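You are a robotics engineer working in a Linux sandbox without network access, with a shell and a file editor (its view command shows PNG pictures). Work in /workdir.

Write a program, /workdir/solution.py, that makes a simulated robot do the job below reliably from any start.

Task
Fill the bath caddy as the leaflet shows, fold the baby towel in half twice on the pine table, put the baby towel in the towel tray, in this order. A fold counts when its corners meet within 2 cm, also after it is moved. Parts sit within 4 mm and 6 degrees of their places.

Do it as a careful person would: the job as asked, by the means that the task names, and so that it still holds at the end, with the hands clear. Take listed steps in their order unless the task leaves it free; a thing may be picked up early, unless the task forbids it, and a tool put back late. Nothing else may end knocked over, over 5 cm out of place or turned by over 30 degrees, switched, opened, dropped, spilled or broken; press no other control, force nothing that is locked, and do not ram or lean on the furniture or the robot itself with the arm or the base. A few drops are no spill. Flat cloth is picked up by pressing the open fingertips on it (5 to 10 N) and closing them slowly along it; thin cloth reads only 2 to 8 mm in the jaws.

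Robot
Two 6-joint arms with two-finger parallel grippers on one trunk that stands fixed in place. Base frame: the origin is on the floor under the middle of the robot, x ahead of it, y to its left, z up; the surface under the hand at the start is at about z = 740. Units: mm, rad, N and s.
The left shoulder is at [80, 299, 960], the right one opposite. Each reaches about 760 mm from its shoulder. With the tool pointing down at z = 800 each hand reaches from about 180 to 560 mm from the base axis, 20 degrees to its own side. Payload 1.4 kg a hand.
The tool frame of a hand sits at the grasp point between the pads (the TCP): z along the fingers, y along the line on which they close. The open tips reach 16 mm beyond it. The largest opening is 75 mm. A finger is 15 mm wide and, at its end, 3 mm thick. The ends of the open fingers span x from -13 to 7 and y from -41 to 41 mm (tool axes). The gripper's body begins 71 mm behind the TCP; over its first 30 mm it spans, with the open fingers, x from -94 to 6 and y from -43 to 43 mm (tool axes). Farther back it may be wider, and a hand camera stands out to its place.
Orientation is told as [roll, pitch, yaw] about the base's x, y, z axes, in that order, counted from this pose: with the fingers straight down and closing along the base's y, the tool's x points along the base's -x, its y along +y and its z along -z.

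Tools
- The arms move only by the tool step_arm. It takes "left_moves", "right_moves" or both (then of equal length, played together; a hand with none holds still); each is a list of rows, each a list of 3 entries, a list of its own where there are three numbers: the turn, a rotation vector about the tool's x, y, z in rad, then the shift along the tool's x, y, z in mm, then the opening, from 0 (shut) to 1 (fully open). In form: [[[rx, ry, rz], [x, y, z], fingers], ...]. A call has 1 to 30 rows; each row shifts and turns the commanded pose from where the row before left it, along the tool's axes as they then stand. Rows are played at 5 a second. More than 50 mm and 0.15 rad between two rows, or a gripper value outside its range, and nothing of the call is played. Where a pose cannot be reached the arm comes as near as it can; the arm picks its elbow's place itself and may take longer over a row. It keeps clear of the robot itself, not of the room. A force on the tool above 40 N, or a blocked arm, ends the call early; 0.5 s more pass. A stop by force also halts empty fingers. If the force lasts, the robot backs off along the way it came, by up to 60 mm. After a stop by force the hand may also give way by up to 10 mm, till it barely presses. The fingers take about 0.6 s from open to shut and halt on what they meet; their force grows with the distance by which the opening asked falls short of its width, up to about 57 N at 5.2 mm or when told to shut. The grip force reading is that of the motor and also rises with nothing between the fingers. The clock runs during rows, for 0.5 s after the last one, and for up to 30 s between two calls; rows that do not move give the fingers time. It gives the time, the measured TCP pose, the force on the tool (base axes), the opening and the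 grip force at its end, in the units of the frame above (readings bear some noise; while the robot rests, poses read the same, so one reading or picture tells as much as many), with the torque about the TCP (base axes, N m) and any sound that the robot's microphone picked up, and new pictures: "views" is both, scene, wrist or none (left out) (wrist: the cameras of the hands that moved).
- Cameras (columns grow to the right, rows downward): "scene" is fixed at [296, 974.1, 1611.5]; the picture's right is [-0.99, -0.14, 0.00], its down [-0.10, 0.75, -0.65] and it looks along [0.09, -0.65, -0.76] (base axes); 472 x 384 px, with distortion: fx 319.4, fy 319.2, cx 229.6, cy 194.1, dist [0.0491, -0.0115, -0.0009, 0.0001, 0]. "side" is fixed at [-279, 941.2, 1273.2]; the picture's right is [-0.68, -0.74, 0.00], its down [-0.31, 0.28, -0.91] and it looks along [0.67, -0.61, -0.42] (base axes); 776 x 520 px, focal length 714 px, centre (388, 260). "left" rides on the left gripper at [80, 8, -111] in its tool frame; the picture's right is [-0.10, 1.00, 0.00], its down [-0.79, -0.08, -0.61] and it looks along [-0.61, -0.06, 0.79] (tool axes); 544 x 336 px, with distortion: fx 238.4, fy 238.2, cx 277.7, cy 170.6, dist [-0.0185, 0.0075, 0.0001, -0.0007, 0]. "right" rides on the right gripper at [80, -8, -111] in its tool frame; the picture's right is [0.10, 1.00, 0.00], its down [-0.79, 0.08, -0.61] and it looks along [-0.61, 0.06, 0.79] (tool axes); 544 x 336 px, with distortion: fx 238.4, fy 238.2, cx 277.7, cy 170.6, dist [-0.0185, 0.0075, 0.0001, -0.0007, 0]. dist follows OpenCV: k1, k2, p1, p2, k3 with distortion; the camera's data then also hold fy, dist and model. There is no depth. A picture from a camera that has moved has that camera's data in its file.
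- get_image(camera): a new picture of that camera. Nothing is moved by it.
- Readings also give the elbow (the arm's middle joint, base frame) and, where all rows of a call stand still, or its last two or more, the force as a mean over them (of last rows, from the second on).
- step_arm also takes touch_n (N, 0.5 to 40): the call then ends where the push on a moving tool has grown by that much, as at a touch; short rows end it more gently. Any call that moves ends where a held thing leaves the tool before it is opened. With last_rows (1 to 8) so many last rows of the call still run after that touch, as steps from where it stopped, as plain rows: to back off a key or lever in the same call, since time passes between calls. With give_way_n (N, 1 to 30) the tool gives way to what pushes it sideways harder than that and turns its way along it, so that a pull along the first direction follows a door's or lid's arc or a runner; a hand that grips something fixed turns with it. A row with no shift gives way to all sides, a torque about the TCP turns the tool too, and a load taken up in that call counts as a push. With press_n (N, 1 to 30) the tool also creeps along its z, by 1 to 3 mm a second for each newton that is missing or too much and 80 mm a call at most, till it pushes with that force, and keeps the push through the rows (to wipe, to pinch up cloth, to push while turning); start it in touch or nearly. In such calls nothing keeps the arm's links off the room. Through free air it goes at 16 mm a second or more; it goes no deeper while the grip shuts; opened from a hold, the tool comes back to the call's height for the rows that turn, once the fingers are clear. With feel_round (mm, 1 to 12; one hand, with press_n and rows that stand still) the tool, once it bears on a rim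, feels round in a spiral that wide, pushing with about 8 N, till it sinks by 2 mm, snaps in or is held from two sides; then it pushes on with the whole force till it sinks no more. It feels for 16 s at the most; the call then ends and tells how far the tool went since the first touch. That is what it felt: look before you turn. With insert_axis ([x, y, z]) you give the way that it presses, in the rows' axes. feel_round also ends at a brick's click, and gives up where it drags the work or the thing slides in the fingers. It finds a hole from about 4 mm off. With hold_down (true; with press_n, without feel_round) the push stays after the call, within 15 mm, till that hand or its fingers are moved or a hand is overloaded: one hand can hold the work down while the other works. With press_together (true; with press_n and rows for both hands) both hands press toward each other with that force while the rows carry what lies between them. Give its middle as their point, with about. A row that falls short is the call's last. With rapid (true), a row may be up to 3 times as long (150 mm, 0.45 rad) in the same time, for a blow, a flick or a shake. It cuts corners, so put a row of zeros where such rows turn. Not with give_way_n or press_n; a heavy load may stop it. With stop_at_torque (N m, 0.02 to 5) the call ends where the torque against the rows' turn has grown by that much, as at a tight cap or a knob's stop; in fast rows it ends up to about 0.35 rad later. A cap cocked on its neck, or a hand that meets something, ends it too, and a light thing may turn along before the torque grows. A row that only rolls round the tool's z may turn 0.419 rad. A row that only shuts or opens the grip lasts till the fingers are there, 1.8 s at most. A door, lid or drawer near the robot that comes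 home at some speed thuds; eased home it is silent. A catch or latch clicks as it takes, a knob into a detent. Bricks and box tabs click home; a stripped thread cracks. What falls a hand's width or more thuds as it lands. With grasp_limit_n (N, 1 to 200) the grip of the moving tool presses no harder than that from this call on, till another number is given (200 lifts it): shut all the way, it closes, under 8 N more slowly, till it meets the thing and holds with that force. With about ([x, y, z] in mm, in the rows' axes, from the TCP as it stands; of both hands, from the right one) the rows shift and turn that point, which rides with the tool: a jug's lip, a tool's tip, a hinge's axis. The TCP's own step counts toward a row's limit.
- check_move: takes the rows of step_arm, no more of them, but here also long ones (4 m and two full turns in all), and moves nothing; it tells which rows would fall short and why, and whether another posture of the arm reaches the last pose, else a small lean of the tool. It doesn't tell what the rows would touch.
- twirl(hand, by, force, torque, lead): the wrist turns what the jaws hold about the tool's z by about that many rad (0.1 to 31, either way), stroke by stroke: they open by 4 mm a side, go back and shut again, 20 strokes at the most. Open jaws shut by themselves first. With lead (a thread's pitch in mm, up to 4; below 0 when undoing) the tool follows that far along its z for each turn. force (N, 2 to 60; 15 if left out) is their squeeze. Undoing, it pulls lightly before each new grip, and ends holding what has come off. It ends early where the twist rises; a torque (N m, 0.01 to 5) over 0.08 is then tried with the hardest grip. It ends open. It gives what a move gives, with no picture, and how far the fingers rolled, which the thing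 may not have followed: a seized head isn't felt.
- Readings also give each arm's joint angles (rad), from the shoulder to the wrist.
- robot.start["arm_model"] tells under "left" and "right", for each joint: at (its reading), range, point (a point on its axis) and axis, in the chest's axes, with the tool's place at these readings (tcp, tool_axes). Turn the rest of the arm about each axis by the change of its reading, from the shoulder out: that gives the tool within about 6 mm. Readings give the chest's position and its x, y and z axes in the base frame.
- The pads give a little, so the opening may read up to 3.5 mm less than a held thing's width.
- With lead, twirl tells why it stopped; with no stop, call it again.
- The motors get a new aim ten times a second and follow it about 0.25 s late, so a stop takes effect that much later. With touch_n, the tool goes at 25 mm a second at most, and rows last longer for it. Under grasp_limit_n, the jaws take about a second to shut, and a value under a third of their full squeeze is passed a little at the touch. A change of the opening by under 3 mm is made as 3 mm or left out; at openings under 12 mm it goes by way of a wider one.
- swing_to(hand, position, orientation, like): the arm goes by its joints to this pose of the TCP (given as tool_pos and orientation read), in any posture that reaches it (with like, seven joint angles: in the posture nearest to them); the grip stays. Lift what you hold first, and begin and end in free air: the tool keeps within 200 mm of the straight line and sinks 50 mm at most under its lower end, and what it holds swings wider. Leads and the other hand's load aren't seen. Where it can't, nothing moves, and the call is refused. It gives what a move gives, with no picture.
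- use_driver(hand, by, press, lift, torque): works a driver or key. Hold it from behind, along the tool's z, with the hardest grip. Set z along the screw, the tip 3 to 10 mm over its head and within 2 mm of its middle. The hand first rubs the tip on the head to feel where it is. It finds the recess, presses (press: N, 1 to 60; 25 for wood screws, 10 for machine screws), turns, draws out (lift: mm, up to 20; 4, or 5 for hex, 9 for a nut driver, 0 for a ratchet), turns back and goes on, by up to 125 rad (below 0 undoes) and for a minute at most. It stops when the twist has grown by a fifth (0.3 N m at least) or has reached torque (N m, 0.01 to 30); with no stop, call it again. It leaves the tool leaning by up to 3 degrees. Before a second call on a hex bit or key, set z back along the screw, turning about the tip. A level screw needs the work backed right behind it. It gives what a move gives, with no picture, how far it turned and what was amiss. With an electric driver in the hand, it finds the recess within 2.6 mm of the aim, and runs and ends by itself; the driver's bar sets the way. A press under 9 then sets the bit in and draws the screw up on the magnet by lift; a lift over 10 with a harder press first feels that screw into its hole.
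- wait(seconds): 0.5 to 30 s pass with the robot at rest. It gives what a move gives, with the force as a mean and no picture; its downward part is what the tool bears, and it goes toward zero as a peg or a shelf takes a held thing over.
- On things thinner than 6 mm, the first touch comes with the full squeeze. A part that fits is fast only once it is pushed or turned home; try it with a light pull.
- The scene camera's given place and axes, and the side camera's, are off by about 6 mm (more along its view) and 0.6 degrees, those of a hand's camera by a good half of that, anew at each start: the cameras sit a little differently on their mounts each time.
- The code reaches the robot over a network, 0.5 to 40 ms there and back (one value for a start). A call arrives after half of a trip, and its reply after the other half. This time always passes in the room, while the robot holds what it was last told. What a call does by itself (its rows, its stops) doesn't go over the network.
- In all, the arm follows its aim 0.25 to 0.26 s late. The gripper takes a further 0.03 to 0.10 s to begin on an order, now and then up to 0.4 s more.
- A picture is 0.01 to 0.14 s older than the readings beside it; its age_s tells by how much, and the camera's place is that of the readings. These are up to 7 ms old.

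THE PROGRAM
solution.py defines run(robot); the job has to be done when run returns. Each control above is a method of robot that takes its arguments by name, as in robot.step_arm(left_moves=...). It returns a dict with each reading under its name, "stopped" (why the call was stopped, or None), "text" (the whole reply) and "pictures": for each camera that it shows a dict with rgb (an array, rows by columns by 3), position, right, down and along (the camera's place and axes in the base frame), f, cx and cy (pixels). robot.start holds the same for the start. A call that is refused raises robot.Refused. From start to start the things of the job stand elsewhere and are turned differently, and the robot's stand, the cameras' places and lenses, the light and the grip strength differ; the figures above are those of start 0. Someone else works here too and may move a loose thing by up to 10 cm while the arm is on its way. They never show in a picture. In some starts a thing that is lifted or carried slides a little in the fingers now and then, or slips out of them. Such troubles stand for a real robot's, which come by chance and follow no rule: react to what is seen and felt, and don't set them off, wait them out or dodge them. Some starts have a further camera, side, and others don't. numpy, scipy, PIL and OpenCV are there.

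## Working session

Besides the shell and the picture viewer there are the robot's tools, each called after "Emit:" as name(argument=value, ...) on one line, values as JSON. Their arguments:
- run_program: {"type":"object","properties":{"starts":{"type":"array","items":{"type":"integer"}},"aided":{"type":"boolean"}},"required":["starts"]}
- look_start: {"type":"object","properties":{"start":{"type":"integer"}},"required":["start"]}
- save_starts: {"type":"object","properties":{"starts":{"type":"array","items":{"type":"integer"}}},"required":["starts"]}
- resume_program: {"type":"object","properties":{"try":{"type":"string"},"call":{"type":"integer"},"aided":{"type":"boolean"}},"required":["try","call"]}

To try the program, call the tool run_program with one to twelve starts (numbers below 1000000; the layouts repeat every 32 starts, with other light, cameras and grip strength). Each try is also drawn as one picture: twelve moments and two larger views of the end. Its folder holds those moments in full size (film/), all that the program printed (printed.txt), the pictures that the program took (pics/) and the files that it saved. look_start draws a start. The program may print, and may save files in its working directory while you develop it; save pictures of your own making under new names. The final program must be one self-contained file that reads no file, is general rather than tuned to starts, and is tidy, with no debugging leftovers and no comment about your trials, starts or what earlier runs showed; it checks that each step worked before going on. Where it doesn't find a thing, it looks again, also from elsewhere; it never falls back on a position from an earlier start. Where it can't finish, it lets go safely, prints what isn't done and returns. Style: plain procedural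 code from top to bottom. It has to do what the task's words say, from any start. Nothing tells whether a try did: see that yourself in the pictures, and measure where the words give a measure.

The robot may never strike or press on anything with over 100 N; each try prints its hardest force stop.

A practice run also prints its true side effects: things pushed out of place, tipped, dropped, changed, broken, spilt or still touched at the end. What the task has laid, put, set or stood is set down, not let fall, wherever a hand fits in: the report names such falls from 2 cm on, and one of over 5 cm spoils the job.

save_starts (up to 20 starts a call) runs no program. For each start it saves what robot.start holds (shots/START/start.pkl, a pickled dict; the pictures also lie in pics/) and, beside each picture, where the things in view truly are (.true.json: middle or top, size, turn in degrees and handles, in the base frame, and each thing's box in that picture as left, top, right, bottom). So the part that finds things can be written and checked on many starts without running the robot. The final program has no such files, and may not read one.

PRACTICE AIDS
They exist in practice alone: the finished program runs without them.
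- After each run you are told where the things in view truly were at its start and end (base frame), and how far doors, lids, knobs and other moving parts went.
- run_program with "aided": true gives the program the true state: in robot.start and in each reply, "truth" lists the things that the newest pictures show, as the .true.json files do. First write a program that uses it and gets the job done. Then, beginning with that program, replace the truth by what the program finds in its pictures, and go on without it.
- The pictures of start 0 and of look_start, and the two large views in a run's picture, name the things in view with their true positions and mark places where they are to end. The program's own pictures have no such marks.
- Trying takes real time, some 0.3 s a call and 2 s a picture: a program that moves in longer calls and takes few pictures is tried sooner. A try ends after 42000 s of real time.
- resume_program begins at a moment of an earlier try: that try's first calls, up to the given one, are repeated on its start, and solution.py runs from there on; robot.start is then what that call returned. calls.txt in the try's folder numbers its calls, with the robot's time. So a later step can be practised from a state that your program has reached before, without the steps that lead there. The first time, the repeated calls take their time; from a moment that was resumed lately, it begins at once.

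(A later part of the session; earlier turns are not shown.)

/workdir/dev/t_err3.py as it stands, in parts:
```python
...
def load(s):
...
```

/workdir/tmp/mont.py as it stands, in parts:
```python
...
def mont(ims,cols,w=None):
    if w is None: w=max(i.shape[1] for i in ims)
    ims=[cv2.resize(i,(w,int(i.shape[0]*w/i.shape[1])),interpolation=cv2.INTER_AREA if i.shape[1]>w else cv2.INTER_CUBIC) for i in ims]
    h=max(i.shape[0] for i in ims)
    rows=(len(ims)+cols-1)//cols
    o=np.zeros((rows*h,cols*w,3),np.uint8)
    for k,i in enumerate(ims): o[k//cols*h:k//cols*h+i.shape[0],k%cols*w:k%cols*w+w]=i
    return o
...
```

```bash
cd /workdir && cat dev/tail_x.py && cat src/p8_run.py && cat dev/tail_t.py && cat dev/spyt.py
```

```text
FLAT = Record(opening=60.0, upright=20, splay=0, apart=0, taut=0)
def turn_bundle(world, towel):
    solids,(p,R)=with_tray(world),towel.frame
    goal=min(grid(p,60,120,6),key=lambda s:max(125-clearance(np.array([[*s+5*UP,0]]),solids),0)**2+0.002*np.sum((s-p)**2))
    stops=[((p+(goal-p)*min(k,1),R@rot_z(np.pi*(0.75-t))),(0,0,18,0)) for k,t in ((0,0),(1,0.05),(1,0.25),(1,0.5))]
    hold=min((plan_hold(world,[arm],FLAT,stops) for arm in world.arms),key=lambda hold:hold.cost)
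    poses=[reachable_poses(world,hold,*stop)[0] for stop in stops]
    P('TURN',hold.arms[0].hand,hold.cost,hold.asides,p,goal)
    stand_back(world,hold.arms)
    hover_over(hold.arms,world,poses[:1],hold.opening)
    glide(hold.arms,[[lifted(hold.arms[0],poses[0],22)]],step=10,learn=0.6)
    glide(hold.arms,[poses[:1]],step=5,learn=0)
    glide(hold.arms,[poses[1:]],step=15,learn=0)
    release(hold.arms,hold.opening)
def state(tag,*a):
    c=snap(tag)[[3,0,1,2]];r=(c-c[0])@rot_z(G.yaw)
    P('ST',tag,G.robot.n,'z%d'%(c[0,2]-740),' '.join('(%d %d %d)'%tuple(np.round(p)) for p in r[1:]),'max %.0f'%max(np.linalg.norm((p-q)[:2]) for p in c for q in c),*a);return c
def hang_in(world,towel,grip,y=0):
    arm=world.arms[1]
    tray,found=world.tray,towel_edge(world,towel,1);G.yaw=yaw_of(found[0][1])-np.pi;state('turned')
    up=[(20,y,30,0.3),(50,y,110,0.3),(80,y,200,0.3)]
    way=[(70,y,200,0.3),(70,y,165,0.3),(20,y,130,0.3),(-35,y,80,0.3),(-60,y,24,0.3)]
    grip=Record(**{**vars(grip),'start':(grip.start[0],y,*grip.start[2:])})
    hold=plan_hold(world,[arm],grip,[(found[0],grip.start),(found[0],up[-1]),(tray,way[0]),(tray,way[-1])])
    edge=take_edge(world,hold,found);state('grip',arm.width)
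    carry(world,hold,edge,up);state('hang',arm.width)
    G.yaw=yaw_of(tray[1])-np.pi
    carry(world,hold,tray,way[:2]);state('over')
    carry(world,hold,tray,way[2:3])
    carry(world,hold,tray,way[3:]);state('down')
    release([arm],arm.width+30);state('end');in_tray('end');see_in_tray(arm,world)
def run(robot):
    robot,L,Rt=auto(robot,TABLE_);world=robot.extra;G.tray0=world.tray[0]
    try:
        towel=see_towel(world);G.yaw=yaw_of(towel.frame[1]);state('start')
        turn_bundle(world,towel)
        towel=see_towel(world);towel.folds=2;P('MARK',mark(robot))
        hang_in(world,towel,Record(opening=66.0, start=(46, 0, 0, 0.26), depth=9.0, advance=25, least=5.0, upright=20, splay=0, apart=0, taut=0),-12)
    except Exception: P(traceback.format_exc()[-600:])
TABLE_=[('079_start30',169),('079_start23',164),('079_start26',163),('079_start18',191),('079_start3',165)]


# ------------------------------------------------------------------- the job

def calibrate_arms(world):
    """Find the caddy, and calibrate one arm after the other on it."""
    left, right = world.arms
    aside = [300, -330, 1000], tool_axes(0, 0.1)
    swing(right, motors_for(right, *aside))
    world.caddy = calibrate(left, find_caddy(left), [100, 100, 300], 8)
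    swing(left, motors_for(left, [200, 600, 1000], tool_axes(1.1)))
    calibrate(right, world.caddy, [0.5, 0.5, 2], 7)
    swing(right, motors_for(right, *aside))


def what_is_left(world):
    """The parts of the job that are not done, for a program that has to stop."""
    left = ["the %s is not in its place in the caddy" % thing.name for thing in world.things if not thing.placed]
    return left + ["the towel is not folded twice"] * (world.folds < 2) + ["the towel is not in the tray"]


def run(robot):
    world = Record(arms=[new_arm(robot, "left"), new_arm(robot, "right")], things=leaflet_parts(),
                   caddy=None, leaflet=None, tray=None, stands={}, stood=[], doubted=True, folds=0, lifts=0)
    try:
        calibrate_arms(world)
        fill_caddy(world.arms[0], world)
        fold_and_put_away(world)
        doubts = ["the %s does not sit quite right" % thing.name for thing in world.things if thing.askew]
        print("The caddy is filled, and the towel lies folded in the tray. Not done: %s." % ("; ".join(doubts) or "nothing"))
    except Trouble as trouble:
        print("Stopped, because %s. Not done: %s." % (trouble, "; ".join(what_is_left(world))))
    try:
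        if world.caddy is not None:
            stand_back(world, [])
    except Trouble as trouble:
        print("While taking the hands away: %s" % trouble)

def run(robot):
    robot=Counted(robot);G.robot=robot;L,Rt,cad=setup(robot);robot.arms=[L,Rt];robot.cap=450
    world=robot.extra=true_world(robot,cad);world.arms=[L,Rt];world.folds=0;world.lifts=0
    try: fold_and_put_away(world)
    except Exception: P(traceback.format_exc()[-400:])
    except Cap: P('Error: CAP')

# ---- dev logging for the towel
import functools,traceback
G.last=None;G.keep=True
def tw(T): return next((t for t in T if t['name']=='baby towel'),None)
def snap(tag,cam=None):
    T=G.robot.get_image(camera=cam or ('side' if 'side' in G.robot.start['pictures'] or G.side else 'scene'))['truth'];t=tw(T) or tw(G.robot.get_image(camera='scene')['truth'])
    G.T={x['name']:x for x in T}
    if t is None: P('SNAP',tag,'unseen');return
    c=np.array(t['own_corners'],float);G.c=c;G.t=t
    P('SNAP',tag,mark(G.robot),c.ravel().astype(int),t['top_z'],t.get('lies_open'));return c
G.side=False
def _edge(r,views,edge,half,*a):
    t=tw(G.truth)
    if r is None or t is None: P(' EDGE',G.robot.n,None if r is None else (r[0][0],r[1]));return
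    (p,R),h=r;c=placed(np.array(t['own_corners'],float),invert((p,R)))
    P(' EDGE',G.robot.n,p[:2],'yaw %.1f half %.1f'%(np.degrees(wrap(yaw_of(R),np.pi/2)),h),'moved',placed(p,invert(edge))[:2],'true',[(k,int(round(x[0])),int(round(x[1]))) for k,x in enumerate(c) if abs(x[0])<50])
spy('see_edge',_edge)
spy('see_towel',lambda r,*a:P(' BOX',G.robot.n,r.frame[0][:2],'%.1f'%np.degrees(yaw_of(r.frame[1])),r.size,r.folds))
def _tray(r,*a):
    t=next((t for t in G.truth if t['name']=='towel tray'),None)
    if t and 'top' not in t: P(t);t['top']=t['centre']
    if t and not hasattr(G,'tray0'): G.tray0=np.array(t['top'],float)
    P('TRAY',G.robot.n,r[0][:2],'yaw %.1f'%np.degrees(yaw_of(r[1])),t and (r[0][:2]-t['top'][:2],round(np.degrees(wrap(yaw_of(r[1])-np.radians(t['yaw']+90),np.pi)),1)))
spy('tray_in',lambda r,*a:_tray(r) if r else P('TRAY none',G.robot.n))
def _press(r,arms,poses,d): G.press=[(a.hand[0],-miss(a,*p,PINCH),p[1][:2,2]*100) for a,p in zip(arms,poses)]
spy('press_on',lambda r,arms,poses,d,inside=0:(_press(r,arms,poses,d),np.any(inside) and P('TUCK',np.linalg.norm(inside))))
def _take(r,world,hold,*a): P(' GRIP',G.robot.n,[a.width for a in hold.arms],np.round(hold.asides,2).tolist(),hold.arms[0].hand[0],'s%.2f'%hold.start[3],'d%s'%sys._getframe(2).f_locals.get('draw','') if len(hold.arms)==1 else '','c%.1f'%hold.cost,G.press);snap('grip')
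spy('take_edge',_take)
spy('release',None,lambda arms,o:P(' pre',mark(G.robot)))
def _glide(r,arms,paths,**k): G.last=[(a.hand[0],a.width,-miss(a,*path[-1],PINCH),path[-1][1][:2,2]*100) for a,path in zip(arms,paths)]
spy('glide',_glide)
def _carry(r,*a,**k): P(' CARRY',G.robot.n,G.last);snap('carry')
G.quiet=False
spy('carry',lambda r,*a,**k:None if G.quiet else _carry(r))
spy('free_place',lambda r,w,n:P(' lane',r[0][:2],placed(r[0],invert(n))[:2]))
def rel(tag):
    c=snap(tag);e=c[0]-c[3] if tag=='flat' else None
    P('REL',tag,((c[:3]-c[3])[:,:2]).ravel().astype(int) if tag!='fold1' else np.r_[(c[0]-c[3])[:2],(c[1]-c[2])[:2]].astype(int),'z',(c[:,2]-740).astype(int),'max %.0f'%(max(np.linalg.norm((a-b)[:2]) for a in c for b in c) if tag!='fold1' else max(np.linalg.norm((c[0]-c[3])[:2]),np.linalg.norm((c[1]-c[2])[:2]))))
def true_world(robot,cad):
    T=robot.get_image(camera='scene')['truth'];things=leaflet_parts();N={'soap':'baby soap','duck':'little duck','thermometer':'bath thermometer','hairbrush':'baby hairbrush'}
    divs=[t for t in T if t['name']=='caddy divider'];D={t['name']:t for t in T}
    for th in things:
        t=(divs.pop() if divs else None) if 'divider' in th.name else D.get(N.get(th.name,th.name))
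        if t:
            R=rot_z(np.radians(t['yaw']));th.pose=(np.array([*t['centre'][:2],t['foot_top_z'][0]],float)-(R[:,0]*3 if 'brush' in th.name else 0),R)
    return Record(caddy=cad,things=things,leaflet=None,stands={t.name:(t.pose,[t.stand]) for t in things if t.stand and t.pose},doubted=False,tray=None,stood=[])
def auto(robot,table):
    p=np.r_[robot.start['left_tool_pos'],robot.start['right_tool_pos']];best=None
    for run,n in table:
        r,L,Rt=resume(robot,run,n);d=np.linalg.norm(np.r_[forward(as_drawn(L),L.q)[0],forward(as_drawn(Rt),Rt.q)[0]]-p)
        if best is None or d<best[0]: best=(d,r,L,Rt,run,n)
    P('resumed',round(best[0],1),best[4:]);G.robot=best[1];G.side=True
    try: G.robot.get_image(camera='side')
    except Exception: G.side=False
    G.robot.extra.arms=list(best[2:4]);G.keep=True
    return best[1:4]
def in_tray(tag):
    T=G.robot.get_image(camera='scene')['truth'];trs=[x for x in T if x['name']=='towel tray'] or [G.T.get('towel tray')];tr=trs[0];t=G.t
    if tr is None: return P('notray')
    at=np.array(tr.get('top') or tr['centre'],float);yaw=tr['yaw']+90
    F=(at,rot_z(wrap(np.radians(yaw),np.pi)));b=placed(np.array(t['corners'],float),invert(F));c=placed(G.c,invert(F))
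    P('TRAYFIT',tag,'box',b[:,:2].min(0).astype(int),b[:,:2].max(0).astype(int),'centre',placed(np.array(t['centre']),invert(F)).astype(int),'rel',(c[:3]-c[3])[:,:2].astype(int).ravel(),'tray moved',(at-G.tray0)[:2],'' if 'top' in tr else trs)
def _stage(k):
    def before(world,towel): P('STAGE',k,mark(G.robot));G.n0=G.robot.n
    def after(r,world,towel):
        rel(['fold1','fold2','tray'][k])
        if k==2: in_tray('end');P('INTRAY',mark(G.robot))
    spy(['fold_away','fold_aside','put_in_tray'][k],after,before)
for k in range(3): _stage(k)
spy('see_in_tray',lambda r,*a:P('ENDS',G.robot.n,np.round([r or 0],1)))
spy('stroke_top',lambda r,*a:(P(' stroke',G.stroke),rel('jog'),in_tray('jog')))
spy('let_towel_go',lambda r,w:snap('after'),lambda w:(P('TROUBLE',G.robot.n,sys.exc_info()[1]),snap('trouble')))
spy('fold_and_put_away',None,lambda w:(setattr(G,'thing',None),snap('flat')))
spy('release',None,lambda *a:setattr(G,'stroke',G.last))
spy('corner_offset',lambda r,view,edge,side,s:tw(G.truth) and P(' CORNER',G.robot.n,r[:2],min((((np.array(c)-placed(np.array([0,side*130,0]),edge)-r)[:2]) for c in tw(G.truth)['own_corners']),key=np.linalg.norm)))
def variant(table):
    f='/workdir/tmp/variant.txt';k=int(open(f).read());open(f,'w').write(str(k+1));P('VARIANT',table[k%len(table)]);return table[k%len(table)]

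def _bodies(tag):
    snap(tag);T={x['name']:x for x in G.robot.get_image(camera='scene')['truth']}
    P(' BODIES',[(k,np.round(v.get('centre') or v.get('top'),0)[:2].tolist(),v.get('yaw')) for k,v in T.items() if k=='bath caddy' or 'block' in k or 'brush' in k])
```

```bash
cd /workdir && cat src/p1_arm.py && cat dev/common.py && cat tmp/st.sh tmp/tv.py && ls runs | tail -5 && ls runs/096_start30 runs/096_start30/pics | head -60
```

```text
# ---------------------------------------------------------------- kinematics

DOWNWARD = np.diag([-1.0, 1.0, -1.0])
WRIST_TO_TCP = np.array([44.0, 0.0, 166.3])
FOREARM = np.hypot(60.0, 245.0)
JOINT_LOW = np.array([-1.9, -1.535, 0.035, -1.535, -1.535, -2.059])
JOINT_HIGH = np.array([1.9, 2.059, 3.054, 1.535, 1.535, 2.059])


def rot_x(a):
    c, s = np.cos(a), np.sin(a)
    return np.array([[1, 0, 0], [0, c, -s], [0, s, c]])


def rot_y(a):
    c, s = np.cos(a), np.sin(a)
    return np.array([[c, 0, s], [0, 1, 0], [-s, 0, c]])


def rot_z(a):
    c, s = np.cos(a), np.sin(a)
    return np.array([[c, -s, 0], [s, c, 0], [0, 0, 1]])


def rot(vector):
    return cv2.Rodrigues(np.array(vector, float))[0]


def rot_vector(R):
    return Rotation.from_matrix(R).as_rotvec()


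def unit(vector):
    return vector / np.linalg.norm(vector)


def wrap(a, period=2 * np.pi):
    return (a + period / 2) % period - period / 2


def yaw_of(R):
    return np.arctan2(R[1, 0], R[0, 0])


def compose(a, b):
    return a[0] + a[1] @ b[0], a[1] @ b[1]


def invert(pose):
    return -pose[1].T @ pose[0], pose[1].T


def placed(points, pose):
    return points @ pose[1].T + pose[0]


def tool_axes(yaw, lean=0.0):
    """Fingers closing level, across the direction yaw, with their tips leaning toward it."""
    return rot_z(yaw) @ rot_y(-lean) @ DOWNWARD


def shoulder(arm):
    return np.array([60.0, 300.0 * arm.side, 960.0]) + arm.shift


def as_drawn(arm):
    """The arm without its calibration, as its readings have it."""
    return Record(side=arm.side, shift=np.zeros(3), tilt=np.eye(3))


def heading(arm, point):
    return np.arctan2(point[1] - 300.0 * arm.side, point[0] - 60.0)


def chain(arm, q):
    """The tool's pose, and a point on and the direction of each joint's axis."""
    base = arm.tilt @ rot_z(q[0])
    upper = base @ rot_y(q[1])
    fore = upper @ rot_y(q[2])
    hand = fore @ rot_y(q[3])
    R = hand @ rot_x(q[4]) @ rot_z(q[5])
    points = shoulder(arm) + np.cumsum(
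        [np.zeros(3), base[:, 0] * 20, upper[:, 2] * 264, fore @ [-60, 0, 245], hand[:, 2] * 74, np.zeros(3)], 0)
    axes = np.array([base[:, 2], base[:, 1], base[:, 1], base[:, 1], hand[:, 0], R[:, 2]])
    return points[5] + R @ WRIST_TO_TCP, R, points, axes


def forward(arm, q):
    return chain(arm, q)[:2]


def inverse(arm, p, R):
    """Joint angles for a tool pose, or None beyond the arm's length."""
    w = (p - R @ WRIST_TO_TCP - shoulder(arm)) @ arm.tilt
    turn = np.arctan2(w[1], w[0])
    M = rot_z(-turn) @ arm.tilt.T @ R
    pitch = np.arctan2(M[0, 2], M[2, 2]) % (2 * np.pi)
    N = rot_y(-pitch) @ M
    u, v = np.hypot(w[0], w[1]) - 20 - 74 * np.sin(pitch), w[2] - 74 * np.cos(pitch)
    c = (u * u + v * v - 264 ** 2 - FOREARM ** 2) / (2 * 264 * FOREARM)
    if abs(c) > 1:
        return None
    bend = np.arccos(c)
    q1 = np.arctan2(u, v) - np.arctan2(FOREARM * np.sin(bend), 264 + FOREARM * np.cos(bend))
    q2 = bend + np.arctan2(60, 245)
    return np.array([turn, q1, q2, pitch - q1 - q2, np.arctan2(-N[1, 2], N[2, 2]), np.arctan2(-N[0, 1], N[0, 0])])


def motors_for(arm, p, R):
    """Motor angles that bring the calibrated tool to a pose, or None."""
    q = inverse(arm, np.asarray(p, float), R)
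    return None if q is None else q - arm.offsets


def slack(q):
    """How far a posture is from the ends of the joints and from the stretched elbow."""
    if q is None:
        return -1.0
    return min((q - JOINT_LOW).min(), (JOINT_HIGH - q).min(), (q[2] - 0.42) / 2)


def elbow_bend(arm, q):
    """The elbow's angle, less what a forward shift of the shoulder takes of it. Under about 1, the tool strays from its readings."""
    return 0.24 + np.arccos(min(np.cos(q[2] - 0.24) + max(arm.shift[0], 0) / 129, 1))


def reaches(arm, p, R, margin=0.04):
    return slack(motors_for(arm, p, R)) > margin


# -------------------------------------------------------------------- motion
# A joint sticks until its command leads it by a certain angle. That lead is added
# to the commands, and trimmed from the readings wherever the arm stops in free air.

GEAR_PLAY = np.array([0.35, 0.06, 0.025, 0.06, 0.1, 0.12])
PLAY_ENDS = np.array([0.008, 0.04, 0.03, 0.03, 0.03, 0.03])
RUN_IN = np.array([[0.006, 0.008, 0.012, 0.012, 0.008, 0.01], [0.006, 0.026, 0.012, 0.012, 0.008, 0.01]])
STIFFNESS = np.array([80, 80, 80, 10, 10, 10]) * 1000.0
ROW_UNITS = np.repeat([np.radians(0.01), 0.1], 3)


def read_pose(reply, hand):
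    R = Rotation.from_euler("xyz", reply[hand + "_orientation"]).as_matrix() @ DOWNWARD
    return np.array(reply[hand + "_tool_pos"], float), R


def take_readings(arm, reply):
    q = inverse(as_drawn(arm), *read_pose(reply, arm.hand))
    arm.q = arm.q if q is None else q
    arm.width = reply[arm.hand + "_gripper_width"]


def new_arm(robot, hand):
    arm = Record(robot=robot, hand=hand, side=1 if hand == "left" else -1, grip=1.0, q=None,
                 offsets=np.zeros(6), shift=np.zeros(3), tilt=np.eye(3), trim=np.zeros((2, 6)), remainder=np.zeros(6))
    take_readings(arm, robot.start)
    arm.command = arm.q.copy()
    p, R = read_pose(robot.start, hand)
    view = view_of(robot.start["pictures"][hand])
    arm.mount = arm.given_mount = (R.T @ (view.p - p), R.T @ view.R)
    return arm


def gear_angles(arm):
    """The motor angles less the play that the motors' pull takes up."""
    return arm.q - GEAR_PLAY * np.clip(arm.command - arm.q, -PLAY_ENDS, PLAY_ENDS)


def tool_pose(arm):
    return forward(arm, gear_angles(arm) + arm.offsets)


def leads(arm, q):
    """The leads at which the joints begin to turn backward (row 0) and forward (row 1)."""
    reach = np.linalg.norm((chain(arm, q)[2][4] - shoulder(arm))[:2])
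    band = np.array([6.5, 6 + 0.048 * reach, 16.5, 18, 16, 13]) * 1e-3
    middle = np.array([0, -4, 0, -1, 0, 0]) * 1e-3
    return np.array([middle - band, middle + band]) + arm.trim


def row_between(arm, a, b, grip):
    """The row from one joint command to another; what its rounding loses is carried over."""
    (pa, Ra), (pb, Rb) = forward(arm, a), forward(arm, b)
    wanted = np.r_[rot_vector(Ra.T @ Rb), Ra.T @ (pb - pa)] + arm.remainder
    row = np.round(wanted / ROW_UNITS) * ROW_UNITS
    arm.remainder = wanted - row
    return [row[:3].tolist(), row[3:].tolist(), float(grip)]


def row_size(arm, a, b):
    """The way between two joint commands, as a share of the longest row."""
    (pa, Ra), (pb, Rb) = forward(arm, a), forward(arm, b)
    return max(np.linalg.norm(pb - pa) / 45, np.linalg.norm(rot_vector(Ra.T @ Rb)) / 0.135)


def regain_command(arm, reply):
    """Where the arm stopped or fell short, the command is unknown: set it to the pose that the arm has."""
    arm.command, arm.remainder = arm.q.copy(), np.zeros(6)
    try:
        take_readings(arm, arm.robot.swing_to(hand=arm.hand, position=reply[arm.hand + "_tool_pos"], like=reply[arm.hand + "_joint angles"],
                                              orientation=reply[arm.hand + "_orientation"]))
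    except arm.robot.Refused:
        pass


def play(tracks, **options):
    """Send joint commands. A track is (arm, commands, openings); all are equally long."""
    arms = [track[0] for track in tracks]
    rows, sent = [], [[arm.command for arm in arms]]
    for k in range(len(tracks[0][1])):
        starts, goals = sent[-1], [np.clip(track[1][k], JOINT_LOW + 0.002, JOINT_HIGH - 0.002) for track in tracks]
        parts = 1
        while any(row_size(arm, a + (b - a) * n / parts, a + (b - a) * (n + 1) / parts) > 1
                  for arm, a, b in zip(arms, starts, goals) for n in range(parts)):
            parts += 1
        for n in range(parts):
            sent.append([a + (b - a) * (n + 1) / parts for a, b in zip(starts, goals)])
            rows.append([row_between(arm, a, b, track[2][k]) for arm, a, b, track in zip(arms, sent[-2], sent[-1], tracks)])
    for first in range(0, len(rows), 30):
        last = min(first + 30, len(rows))
        moves = {arm.hand + "_moves": [row[i] for row in rows[first:last]] for i, arm in enumerate(arms)}
        try:
            reply = arms[0].robot.step_arm(**moves, **options)
        except arms[0].robot.Refused as refusal:
            raise Trouble("a move was refused: %s" % refusal)
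        for i, arm in enumerate(arms):
            take_readings(arm, reply)
            arm.command, arm.grip = sent[last][i], rows[last - 1][i][2]
        if reply["stopped"]:
            for arm in arms:
                regain_command(arm, reply)
            raise Trouble(str(reply["stopped"]))
    return reply


def with_leads(arm, postures):
    """Commands that make the joints follow a list of postures, and each joint's last run in one direction."""
    lead, at, run, commands = arm.command - arm.q, arm.q.copy(), np.zeros(6), []
    for q in postures:
        step = np.where(np.abs(q - at) > 0.0012, q - at, 0)
        backward, onward = leads(arm, q)
        lead = np.where(step > 0, onward, np.where(step < 0, backward, lead))
        run = np.where(run * step < 0, step, run + step)
        at = at + step
        commands.append(at + lead)
    return commands, run


def follow(*tracks, rest=1, learn=0.15, settle=0, **options):
    """Run (arm, postures) tracks together and come to rest; learn is 0 where the tool may touch something.
    Settling rows hardly move, and even out the scatter of the last step."""
    plans = [(arm, *with_leads(arm, postures)) for arm, postures in tracks]
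    ends = [0.0005 * (k % 2) for k in range(1, settle + 1)] + [0] * rest
    reply = play([(arm, commands + [commands[-1] + end * np.sign(run) for end in ends], [arm.grip] * (len(commands) + len(ends)))
                  for arm, commands, run in plans], **options)
    for (arm, postures), (_, _, run) in zip(tracks, plans):
        for j in np.flatnonzero(np.abs(run) > 0.003):
            arm.trim[int(run[j] > 0), j] += learn * np.clip(postures[-1][j] - arm.q[j], -0.02, 0.02)
        arm.trim = arm.trim.clip(-0.03, 0.03)
        if learn and np.abs(postures[-1] - arm.q).max() > 0.05:
            regain_command(arm, reply)
            arm.trim[:] = 0
    return reply


def line(arm, start, end, step, about=np.zeros(3), count=None):
    """Postures on the straight way between two tool poses; about is the tool's point that goes straight."""
    (pa, Ra), (pb, Rb) = start, end
    a, b = pa + Ra @ about, np.asarray(pb, float) + Rb @ about
    turn = rot_vector(Ra.T @ Rb)
    count = count or int(max(np.linalg.norm(b - a) / step, np.linalg.norm(turn) / (step * 0.004))) + 1
    postures = []
    for k in range(1, count + 1):
        R = Ra @ rot(turn * k / count)
        postures.append(motors_for(arm, a + (b - a) * k / count - R @ about, R))
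    if min(slack(q) for q in postures) < -0.03:
        raise Trouble("a pose is out of reach")
    return postures


def run_in(arm, p, R, back, rows=4):
    """Postures that come to a pose from p + back so that every joint ends turning one known way."""
    goal, start = motors_for(arm, p, R), motors_for(arm, p + back, R)
    if goal is None or start is None:
        raise Trouble("a pose is out of reach")
    way = np.where(goal - start < -0.002, -1, 1)
    span = way * np.maximum(np.abs(goal - start), np.where(way > 0, RUN_IN[1], RUN_IN[0]))
    return [goal - span * k / rows for k in (rows, *range(rows, -1, -1))]


def move(arm, p, R, back=None, within=2.0, tries=4, step=30.0, about=np.zeros(3)):
    """Go straight to a pose. With back, arrive from that offset, again and again till the tool's
    point about is within so many mm. Gives the error left."""
    p = np.asarray(p, float)
    if back is None:
        follow((arm, line(arm, tool_pose(arm), (p, R), step, about)))
    for attempt in range(0 if back is None else tries):
        way = line(arm, tool_pose(arm), (p + back, R), step, about)[:-1]
        follow((arm, way + run_in(arm, p, R, back)), learn=0.6 / (1 + 0.4 * attempt), settle=4)
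        error = miss(arm, p, R, about)
        if np.linalg.norm(error - 0.6 * back * (error @ back) / (back @ back)) < within:
            break
        if attempt and np.linalg.norm(error) > 9:
            raise Trouble("the hand did not get to its goal")
    return miss(arm, p, R, about)


def miss(arm, p, R, about=np.zeros(3)):
    """The way from where the tool's point about is to where a pose puts it."""
    at, axes = tool_pose(arm)
    return p - at + (R - axes) @ about


def sink(arm, p, R, about, depth):
    """From a pose that was reached from above, go on down step by step till the tool bears on something.
    Gives the way from that pose to where the tool's point about met it, or to the end."""
    before = motors_for(arm, p, R)
    lead, ways = arm.command - before, [-miss(arm, p, R, about)]
    drops = np.unique(np.minimum(np.cumsum([0, 3, 3, 3, 3] + [4] * 20), depth))
    for k in range(1, len(drops)):
        q = line(arm, (p, R), (p - drops[k] * UP, R), 0, count=1)[0]
        play([(arm, [q + lead + end * np.sign(q - before) for end in (0, 0.0005, 0, 0)], [arm.grip] * 4)])
        ways.append(-miss(arm, p, R, about))
        if k > 2 and ways[k - 2][2] - ways[k][2] < 0.45 * (drops[k] - drops[k - 2]):
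            return np.r_[ways[k - 1][:2], ways[k][2]]
        before = q
    return ways[-1]


def push_with(arm, force):
    """Let a tool that bears on something push with a further force."""
    p, _, points, axes = chain(arm, arm.q + arm.offsets)
    more = np.cross(axes, p - points) @ force / STIFFNESS
    play([(arm, [arm.command + more * k / 3 for k in (1, 2, 3, 3)], [arm.grip] * 4)])


def joint_line(start, goal, step=0.09):
    count = int(np.abs(goal - start).max() / step) + 1
    return [start + (goal - start) * (k + 1) / count for k in range(count)]


def swing(arm, goal):
    """Go by the joints to a posture."""
    follow((arm, joint_line(arm.q, goal)), rest=3, learn=0.15)


def set_fingers(arm, opening, rows=1, **options):
    """Go to an opening in mm, evenly over so many rows."""
    grips = np.linspace(min(arm.grip, max(arm.width, opening) / 75), opening / 75, rows + 1)[1:].clip(0, 1)
    return play([(arm, [arm.command] * (rows + 1), [*grips, grips[-1]])], **options)

import pickle,time,sys,json
sys.path.insert(0,'/workdir/tmp')
np.set_printoptions(precision=1,suppress=True,linewidth=220)
_f=open('log.txt','w')
def P(*a): print(*a,file=_f,flush=True)
def TR(robot,cam='scene'):
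    r=robot.get_image(camera=cam);return {t['name']:t for t in r['truth']}
def save_state(robot,L,Rt,extra=None):
    pickle.dump(([{k:v for k,v in vars(a).items() if k!='robot'} for a in(L,Rt)],extra),open('state.pkl','wb'))
def load_state(robot,path):
    d,extra=pickle.load(open(path,'rb'));[x.setdefault('tilt',np.eye(3)) for x in d];return Record(robot=robot,**d[0]),Record(robot=robot,**d[1]),extra
def setup(robot):
    L,Rt=new_arm(robot,'left'),new_arm(robot,'right')
    swing(Rt,motors_for(Rt,[300,-330,1000],tool_axes(0,.1)))
    cad=find_caddy(L);cad=calibrate(L,cad,[100,100,300],8)
    swing(L,motors_for(L,[200,600,1000],tool_axes(1.1,0)))
    c2=calibrate(Rt,cad,[.5,.5,2],7)
    swing(Rt,motors_for(Rt,[300,-330,1000],tool_axes(0,.1)))
    return L,Rt,cad
def corners(robot,cam='side'):
    t=TR(robot,cam)['baby towel'];return np.array(t['own_corners'],float)
def jac(arm):
    p,R,points,axes=chain(arm,arm.q);return np.vstack([np.cross(axes,p-points).T,axes.T])
class Cap(BaseException): pass
class Counted:
    cap=1e9
    def __init__(s,r,n=0): s.r=r;s.n=n;s.start=r.start;s.Refused=r.Refused;s.arms=None;s.extra=None
    def __getattr__(s,k):
        f=getattr(s.r,k)
        def g(**kw):
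            if s.n>s.cap: raise Cap()
            s.n+=1;s.last=f(**kw);return s.last
        return g
def mark(robot):
    pickle.dump(([{k:v for k,v in vars(a).items() if k!='robot'} for a in robot.arms],Record(**{k:v for k,v in vars(robot.extra).items() if k!='arms'})),open('state%d.pkl'%robot.n,'wb'));return robot.n
def resume(robot,run,n):
    import os
    robot=Counted(robot,n);f='/workdir/runs/%s/state%d.pkl'%(run,n)
    L,Rt,robot.extra=load_state(robot,f if os.path.exists(f) else '/workdir/runs/%s/state.pkl'%run);robot.arms=[L,Rt];return robot,L,Rt
#!/bin/bash
cd /workdir/runs; for d in $(ls -d [0-9]* | tail -${1:-1}); do echo $d; grep -h "^ST \|Error\|Trouble\|^TURN\|^MARK\|TRAYFIT\|REGAIN\|VARIANT" $d/log.txt | tr -s ' ' | sed 's/centre.*tray moved//' | cut -c1-160; done
# tv.py RUN:n,n ... : zoomed crops of saved hand views round the towel, upright
from data import *
from mont import mont
ims=[]
for arg in sys.argv[1:]:
    run,idx=arg.split(':')
    have=sorted(int(f.split('/v')[-1][:-4]) for f in glob.glob('/workdir/runs/%s/v*.pkl'%run))
    for n in idx.split(','):
        n=min(have,key=lambda k:abs(k-int(n)))
        v,T=pickle.load(open('/workdir/runs/%s/v%s.pkl'%(run,n),'rb'));v=unpack(v);im=v.rgb[...,::-1].copy()
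        t=next((t for t in T if t['name']=='baby towel'),None)
        if t is None: continue
        px=project(v,np.array(t['corners'],float)).clip(0,[543,335]);m=(px.min(0)+px.max(0))/2;w=min(max(np.ptp(px,axis=0)*[1,1.33])*1.35+20,440);m=m.clip([w/2,w*.375],[544-w/2,336-w*.375])
        im=cv2.resize(cv2.getRectSubPix(im,(int(w),int(w*.75)),(float(m[0]),float(m[1]))),(400,300),interpolation=cv2.INTER_CUBIC)
        for k,q in enumerate(project(v,np.array(t['own_corners'],float))):
            x,y=((q-m)*400/int(w)+[200,150]).clip(-999,999).astype(int);cv2.circle(im,(int(x),int(y)),2,[(0,255,0),(0,255,255),(0,0,255),(255,255,255)][k],-1)
        im=im[::-1,::-1].copy();cv2.putText(im,run[-2:]+' %d'%n,(5,15),0,.5,(0,0,255));ims.append(im)
cv2.imwrite('/workdir/tmp/a.png',mont(ims,min(4,len(ims))))
093_start8
093_start9
094_start30
095_start26
096_start30
runs/096_start30:
calls.txt
film
film.png
land.txt
log.txt
pics
printed.txt
solution.py
state187.pkl
state194.pkl
state213.pkl
state214.pkl
state224.pkl
state225.pkl
state227.pkl
state228.pkl
state231.pkl
state232.pkl
state234.pkl
state236.pkl
state237.pkl
state241.pkl
v174.pkl
v178.pkl
v182.pkl
v186.pkl
v201.pkl
v205.pkl
v209.pkl
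v213.pkl
v220.pkl
v247.pkl

runs/096_start30/pics:
200_right.json
200_right.png
201_side.json
201_side.png
205_left.json
205_left.png
210_right.json
210_right.png
214_left.json
214_left.png
218_right.json
218_right.png
219_side.json
219_side.png
235_left.json
235_left.png
240_right.json
240_right.png
244_left.json
244_left.png
248_right.json
248_right.png
249_side.json
249_side.png
256_right.json
```

```bash
cd /workdir && tmp/st.sh 1; ls runs/096_start30/pics | grep png | tr '\n' ' '; cat tmp/zv.py tmp/mont.py; grep -h "SNAP" runs/096_start30/log.txt | cut -c1-150
```

```text
096_start30
ST start 187 z3 (-9 5 7) (0 6 12) (-8 -10 18) max 18
TURN right 3.727367777169281e-29 [np.float64(6.661338147750939e-16)] [424.8 -45.6 740. ] [424.8 -45.6 740. ]
MARK 213
ST turned 214 z3 (-9 6 7) (1 6 12) (-7 -11 18) max 19
ST grip 225 z12 (-3 10 2) (-11 10 5) (-20 0 33) max 20 9.2
ST hang 228 z192 (-4 12 2) (-16 14 1) (-18 2 34) max 21 8.6
ST over 232 z153 (-3 11 4) (-18 9 0) (-19 7 34) max 21
ST down 237 z17 (-2 8 10) (-16 4 4) (-14 2 39) max 16
ST end 241 z7 (-3 8 4) (6 8 6) (10 -11 19) max 22
TRAYFIT end box [-83 -64] [88 67]  [-0.2 1.1] 
200_right.png 201_side.png 205_left.png 210_right.png 214_left.png 218_right.png 219_side.png 235_left.png 240_right.png 244_left.png 248_right.png 249_side.png 256_right.png 260_side.png 261_side.png 263_side.png 264_side.png 268_side.png 269_side.png 271_side.png 273_side.png 274_side.png 278_side.png 279_scene.png 284_right.png # zv.py size RUN:n:x,y,z ... : zoom saved hand views round a point
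from data import *
from mont import mont
ims=[];size=float(sys.argv[1])
for arg in sys.argv[2:]:
    run,n,pt=arg.split(':');pt=np.array(eval(pt),float)
    have=sorted(int(f.split('/v')[-1][:-4]) for f in glob.glob('/workdir/runs/%s/v*.pkl'%run));n=min(have,key=lambda k:abs(k-int(n)))
    v,T=pickle.load(open('/workdir/runs/%s/v%s.pkl'%(run,n),'rb'));v=unpack(v);im=v.rgb[...,::-1].copy()
    m=project(v,pt[None])[0];w=int(size*238/((pt-v.p)@v.R[:,2]))
    im=cv2.resize(cv2.getRectSubPix(im,(w,int(w*.75)),(float(m[0]),float(m[1]))),(480,360),interpolation=cv2.INTER_CUBIC)[::-1,::-1].copy()
    cv2.putText(im,run[-2:]+' %d'%n,(5,15),0,.5,(0,0,255));ims.append(im)
cv2.imwrite('/workdir/tmp/a.png',mont(ims,min(3,len(ims))))
import cv2,sys,numpy as np
def mont(ims,cols,w=None):
    if w is None: w=max(i.shape[1] for i in ims)
    ims=[cv2.resize(i,(w,int(i.shape[0]*w/i.shape[1])),interpolation=cv2.INTER_AREA if i.shape[1]>w else cv2.INTER_CUBIC) for i in ims]
    h=max(i.shape[0] for i in ims)
    rows=(len(ims)+cols-1)//cols
    o=np.zeros((rows*h,cols*w,3),np.uint8)
    for k,i in enumerate(ims): o[k//cols*h:k//cols*h+i.shape[0],k%cols*w:k%cols*w+w]=i
    return o
if __name__=='__main__':
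    out,cols,w=sys.argv[1],int(sys.argv[2]),int(sys.argv[3])
    ims=[]
    for f in sys.argv[4:]:
        i=cv2.imread(f)
        i=cv2.resize(i,(w,int(i.shape[0]*w/i.shape[1])),interpolation=cv2.INTER_AREA if i.shape[1]>w else cv2.INTER_CUBIC)
        cv2.putText(i,'/'.join(f.split('/')[-3:]),(3,14),0,0.45,(0,0,255),1); ims.append(i)
    cv2.imwrite(out,mont(ims,cols,w))
SNAP start 187 [490  29 750 499  31 755 493  14 761 500  25 743] 771.0 0.27
SNAP turned 214 [ 508  -95  750  511 -104  755  492 -101  761  505 -105  743] 770.0 0.28
SNAP grip 224 [ 504  -99  754  502  -92  757  490  -86  785  495 -105  752] 785.0 0.25
SNAP grip 225 [ 504  -99  754  502  -92  757  490  -86  785  495 -105  752] 785.0 0.25
SNAP carry 227 [490 -58 934 489 -46 934 477 -47 966 481 -65 932] 966.0 0.1
SNAP hang 228 [490 -58 934 489 -46 933 477 -47 966 480 -65 932] 966.0 0.1
SNAP carry 231 [ 581 -378  897  597 -378  893  598 -377  927  580 -367  893] 927.0 0.11
SNAP over 232 [ 581 -378  897  597 -378  893  598 -377  927  580 -367  893] 927.0 0.11
SNAP carry 234 [ 536 -372  867  552 -372  862  554 -371  896  535 -361  863] 896.0 0.14
SNAP carry 236 [ 465 -365  767  479 -363  761  478 -361  796  464 -357  757] 796.0 0.25
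SNAP down 237 [ 465 -365  767  479 -363  761  478 -361  796  464 -357  757] 796.0 0.25
SNAP end 241 [ 464 -376  751  455 -375  753  454 -356  766  462 -368  747] 775.0 0.28
```

```bash
cd /workdir/tmp && cat > sv.py <<'E'
# sv.py RUN size n:x,y,z ... : zoom saved fixed-camera pictures round a point
import sys,json,glob,cv2,numpy as np
from mont import mont
run=sys.argv[1];size=float(sys.argv[2]);ims=[]
for a in sys.argv[3:]:
    n,pt=a.split(':');pt=np.array(eval(pt),float);f=glob.glob('/workdir/runs/%s/pics/%s_*.png'%(run,n))[0];d=json.load(open(f[:-4]+'.json'));im=cv2.imread(f)
    v=pt-d['position'];z=v@d['along'];m=(d['cx']+d['f']*(v@d['right'])/z,d['cy']+d['f']*(v@d['down'])/z);w=int(size*d['f']/z)
    i=cv2.resize(cv2.getRectSubPix(im,(w,w*3//4),m),(440,330),interpolation=cv2.INTER_CUBIC);cv2.putText(i,n,(4,14),0,.5,(0,0,255));ims.append(i)
cv2.imwrite('a.png',mont(ims,min(3,len(ims))))
E
python3 sv.py 096_start30 300 260:440,-40,780 264:480,0,860 269:560,-320,830 271:550,-320,820 274:520,-320,780 278:520,-320,780
```

```text
(no output)
```

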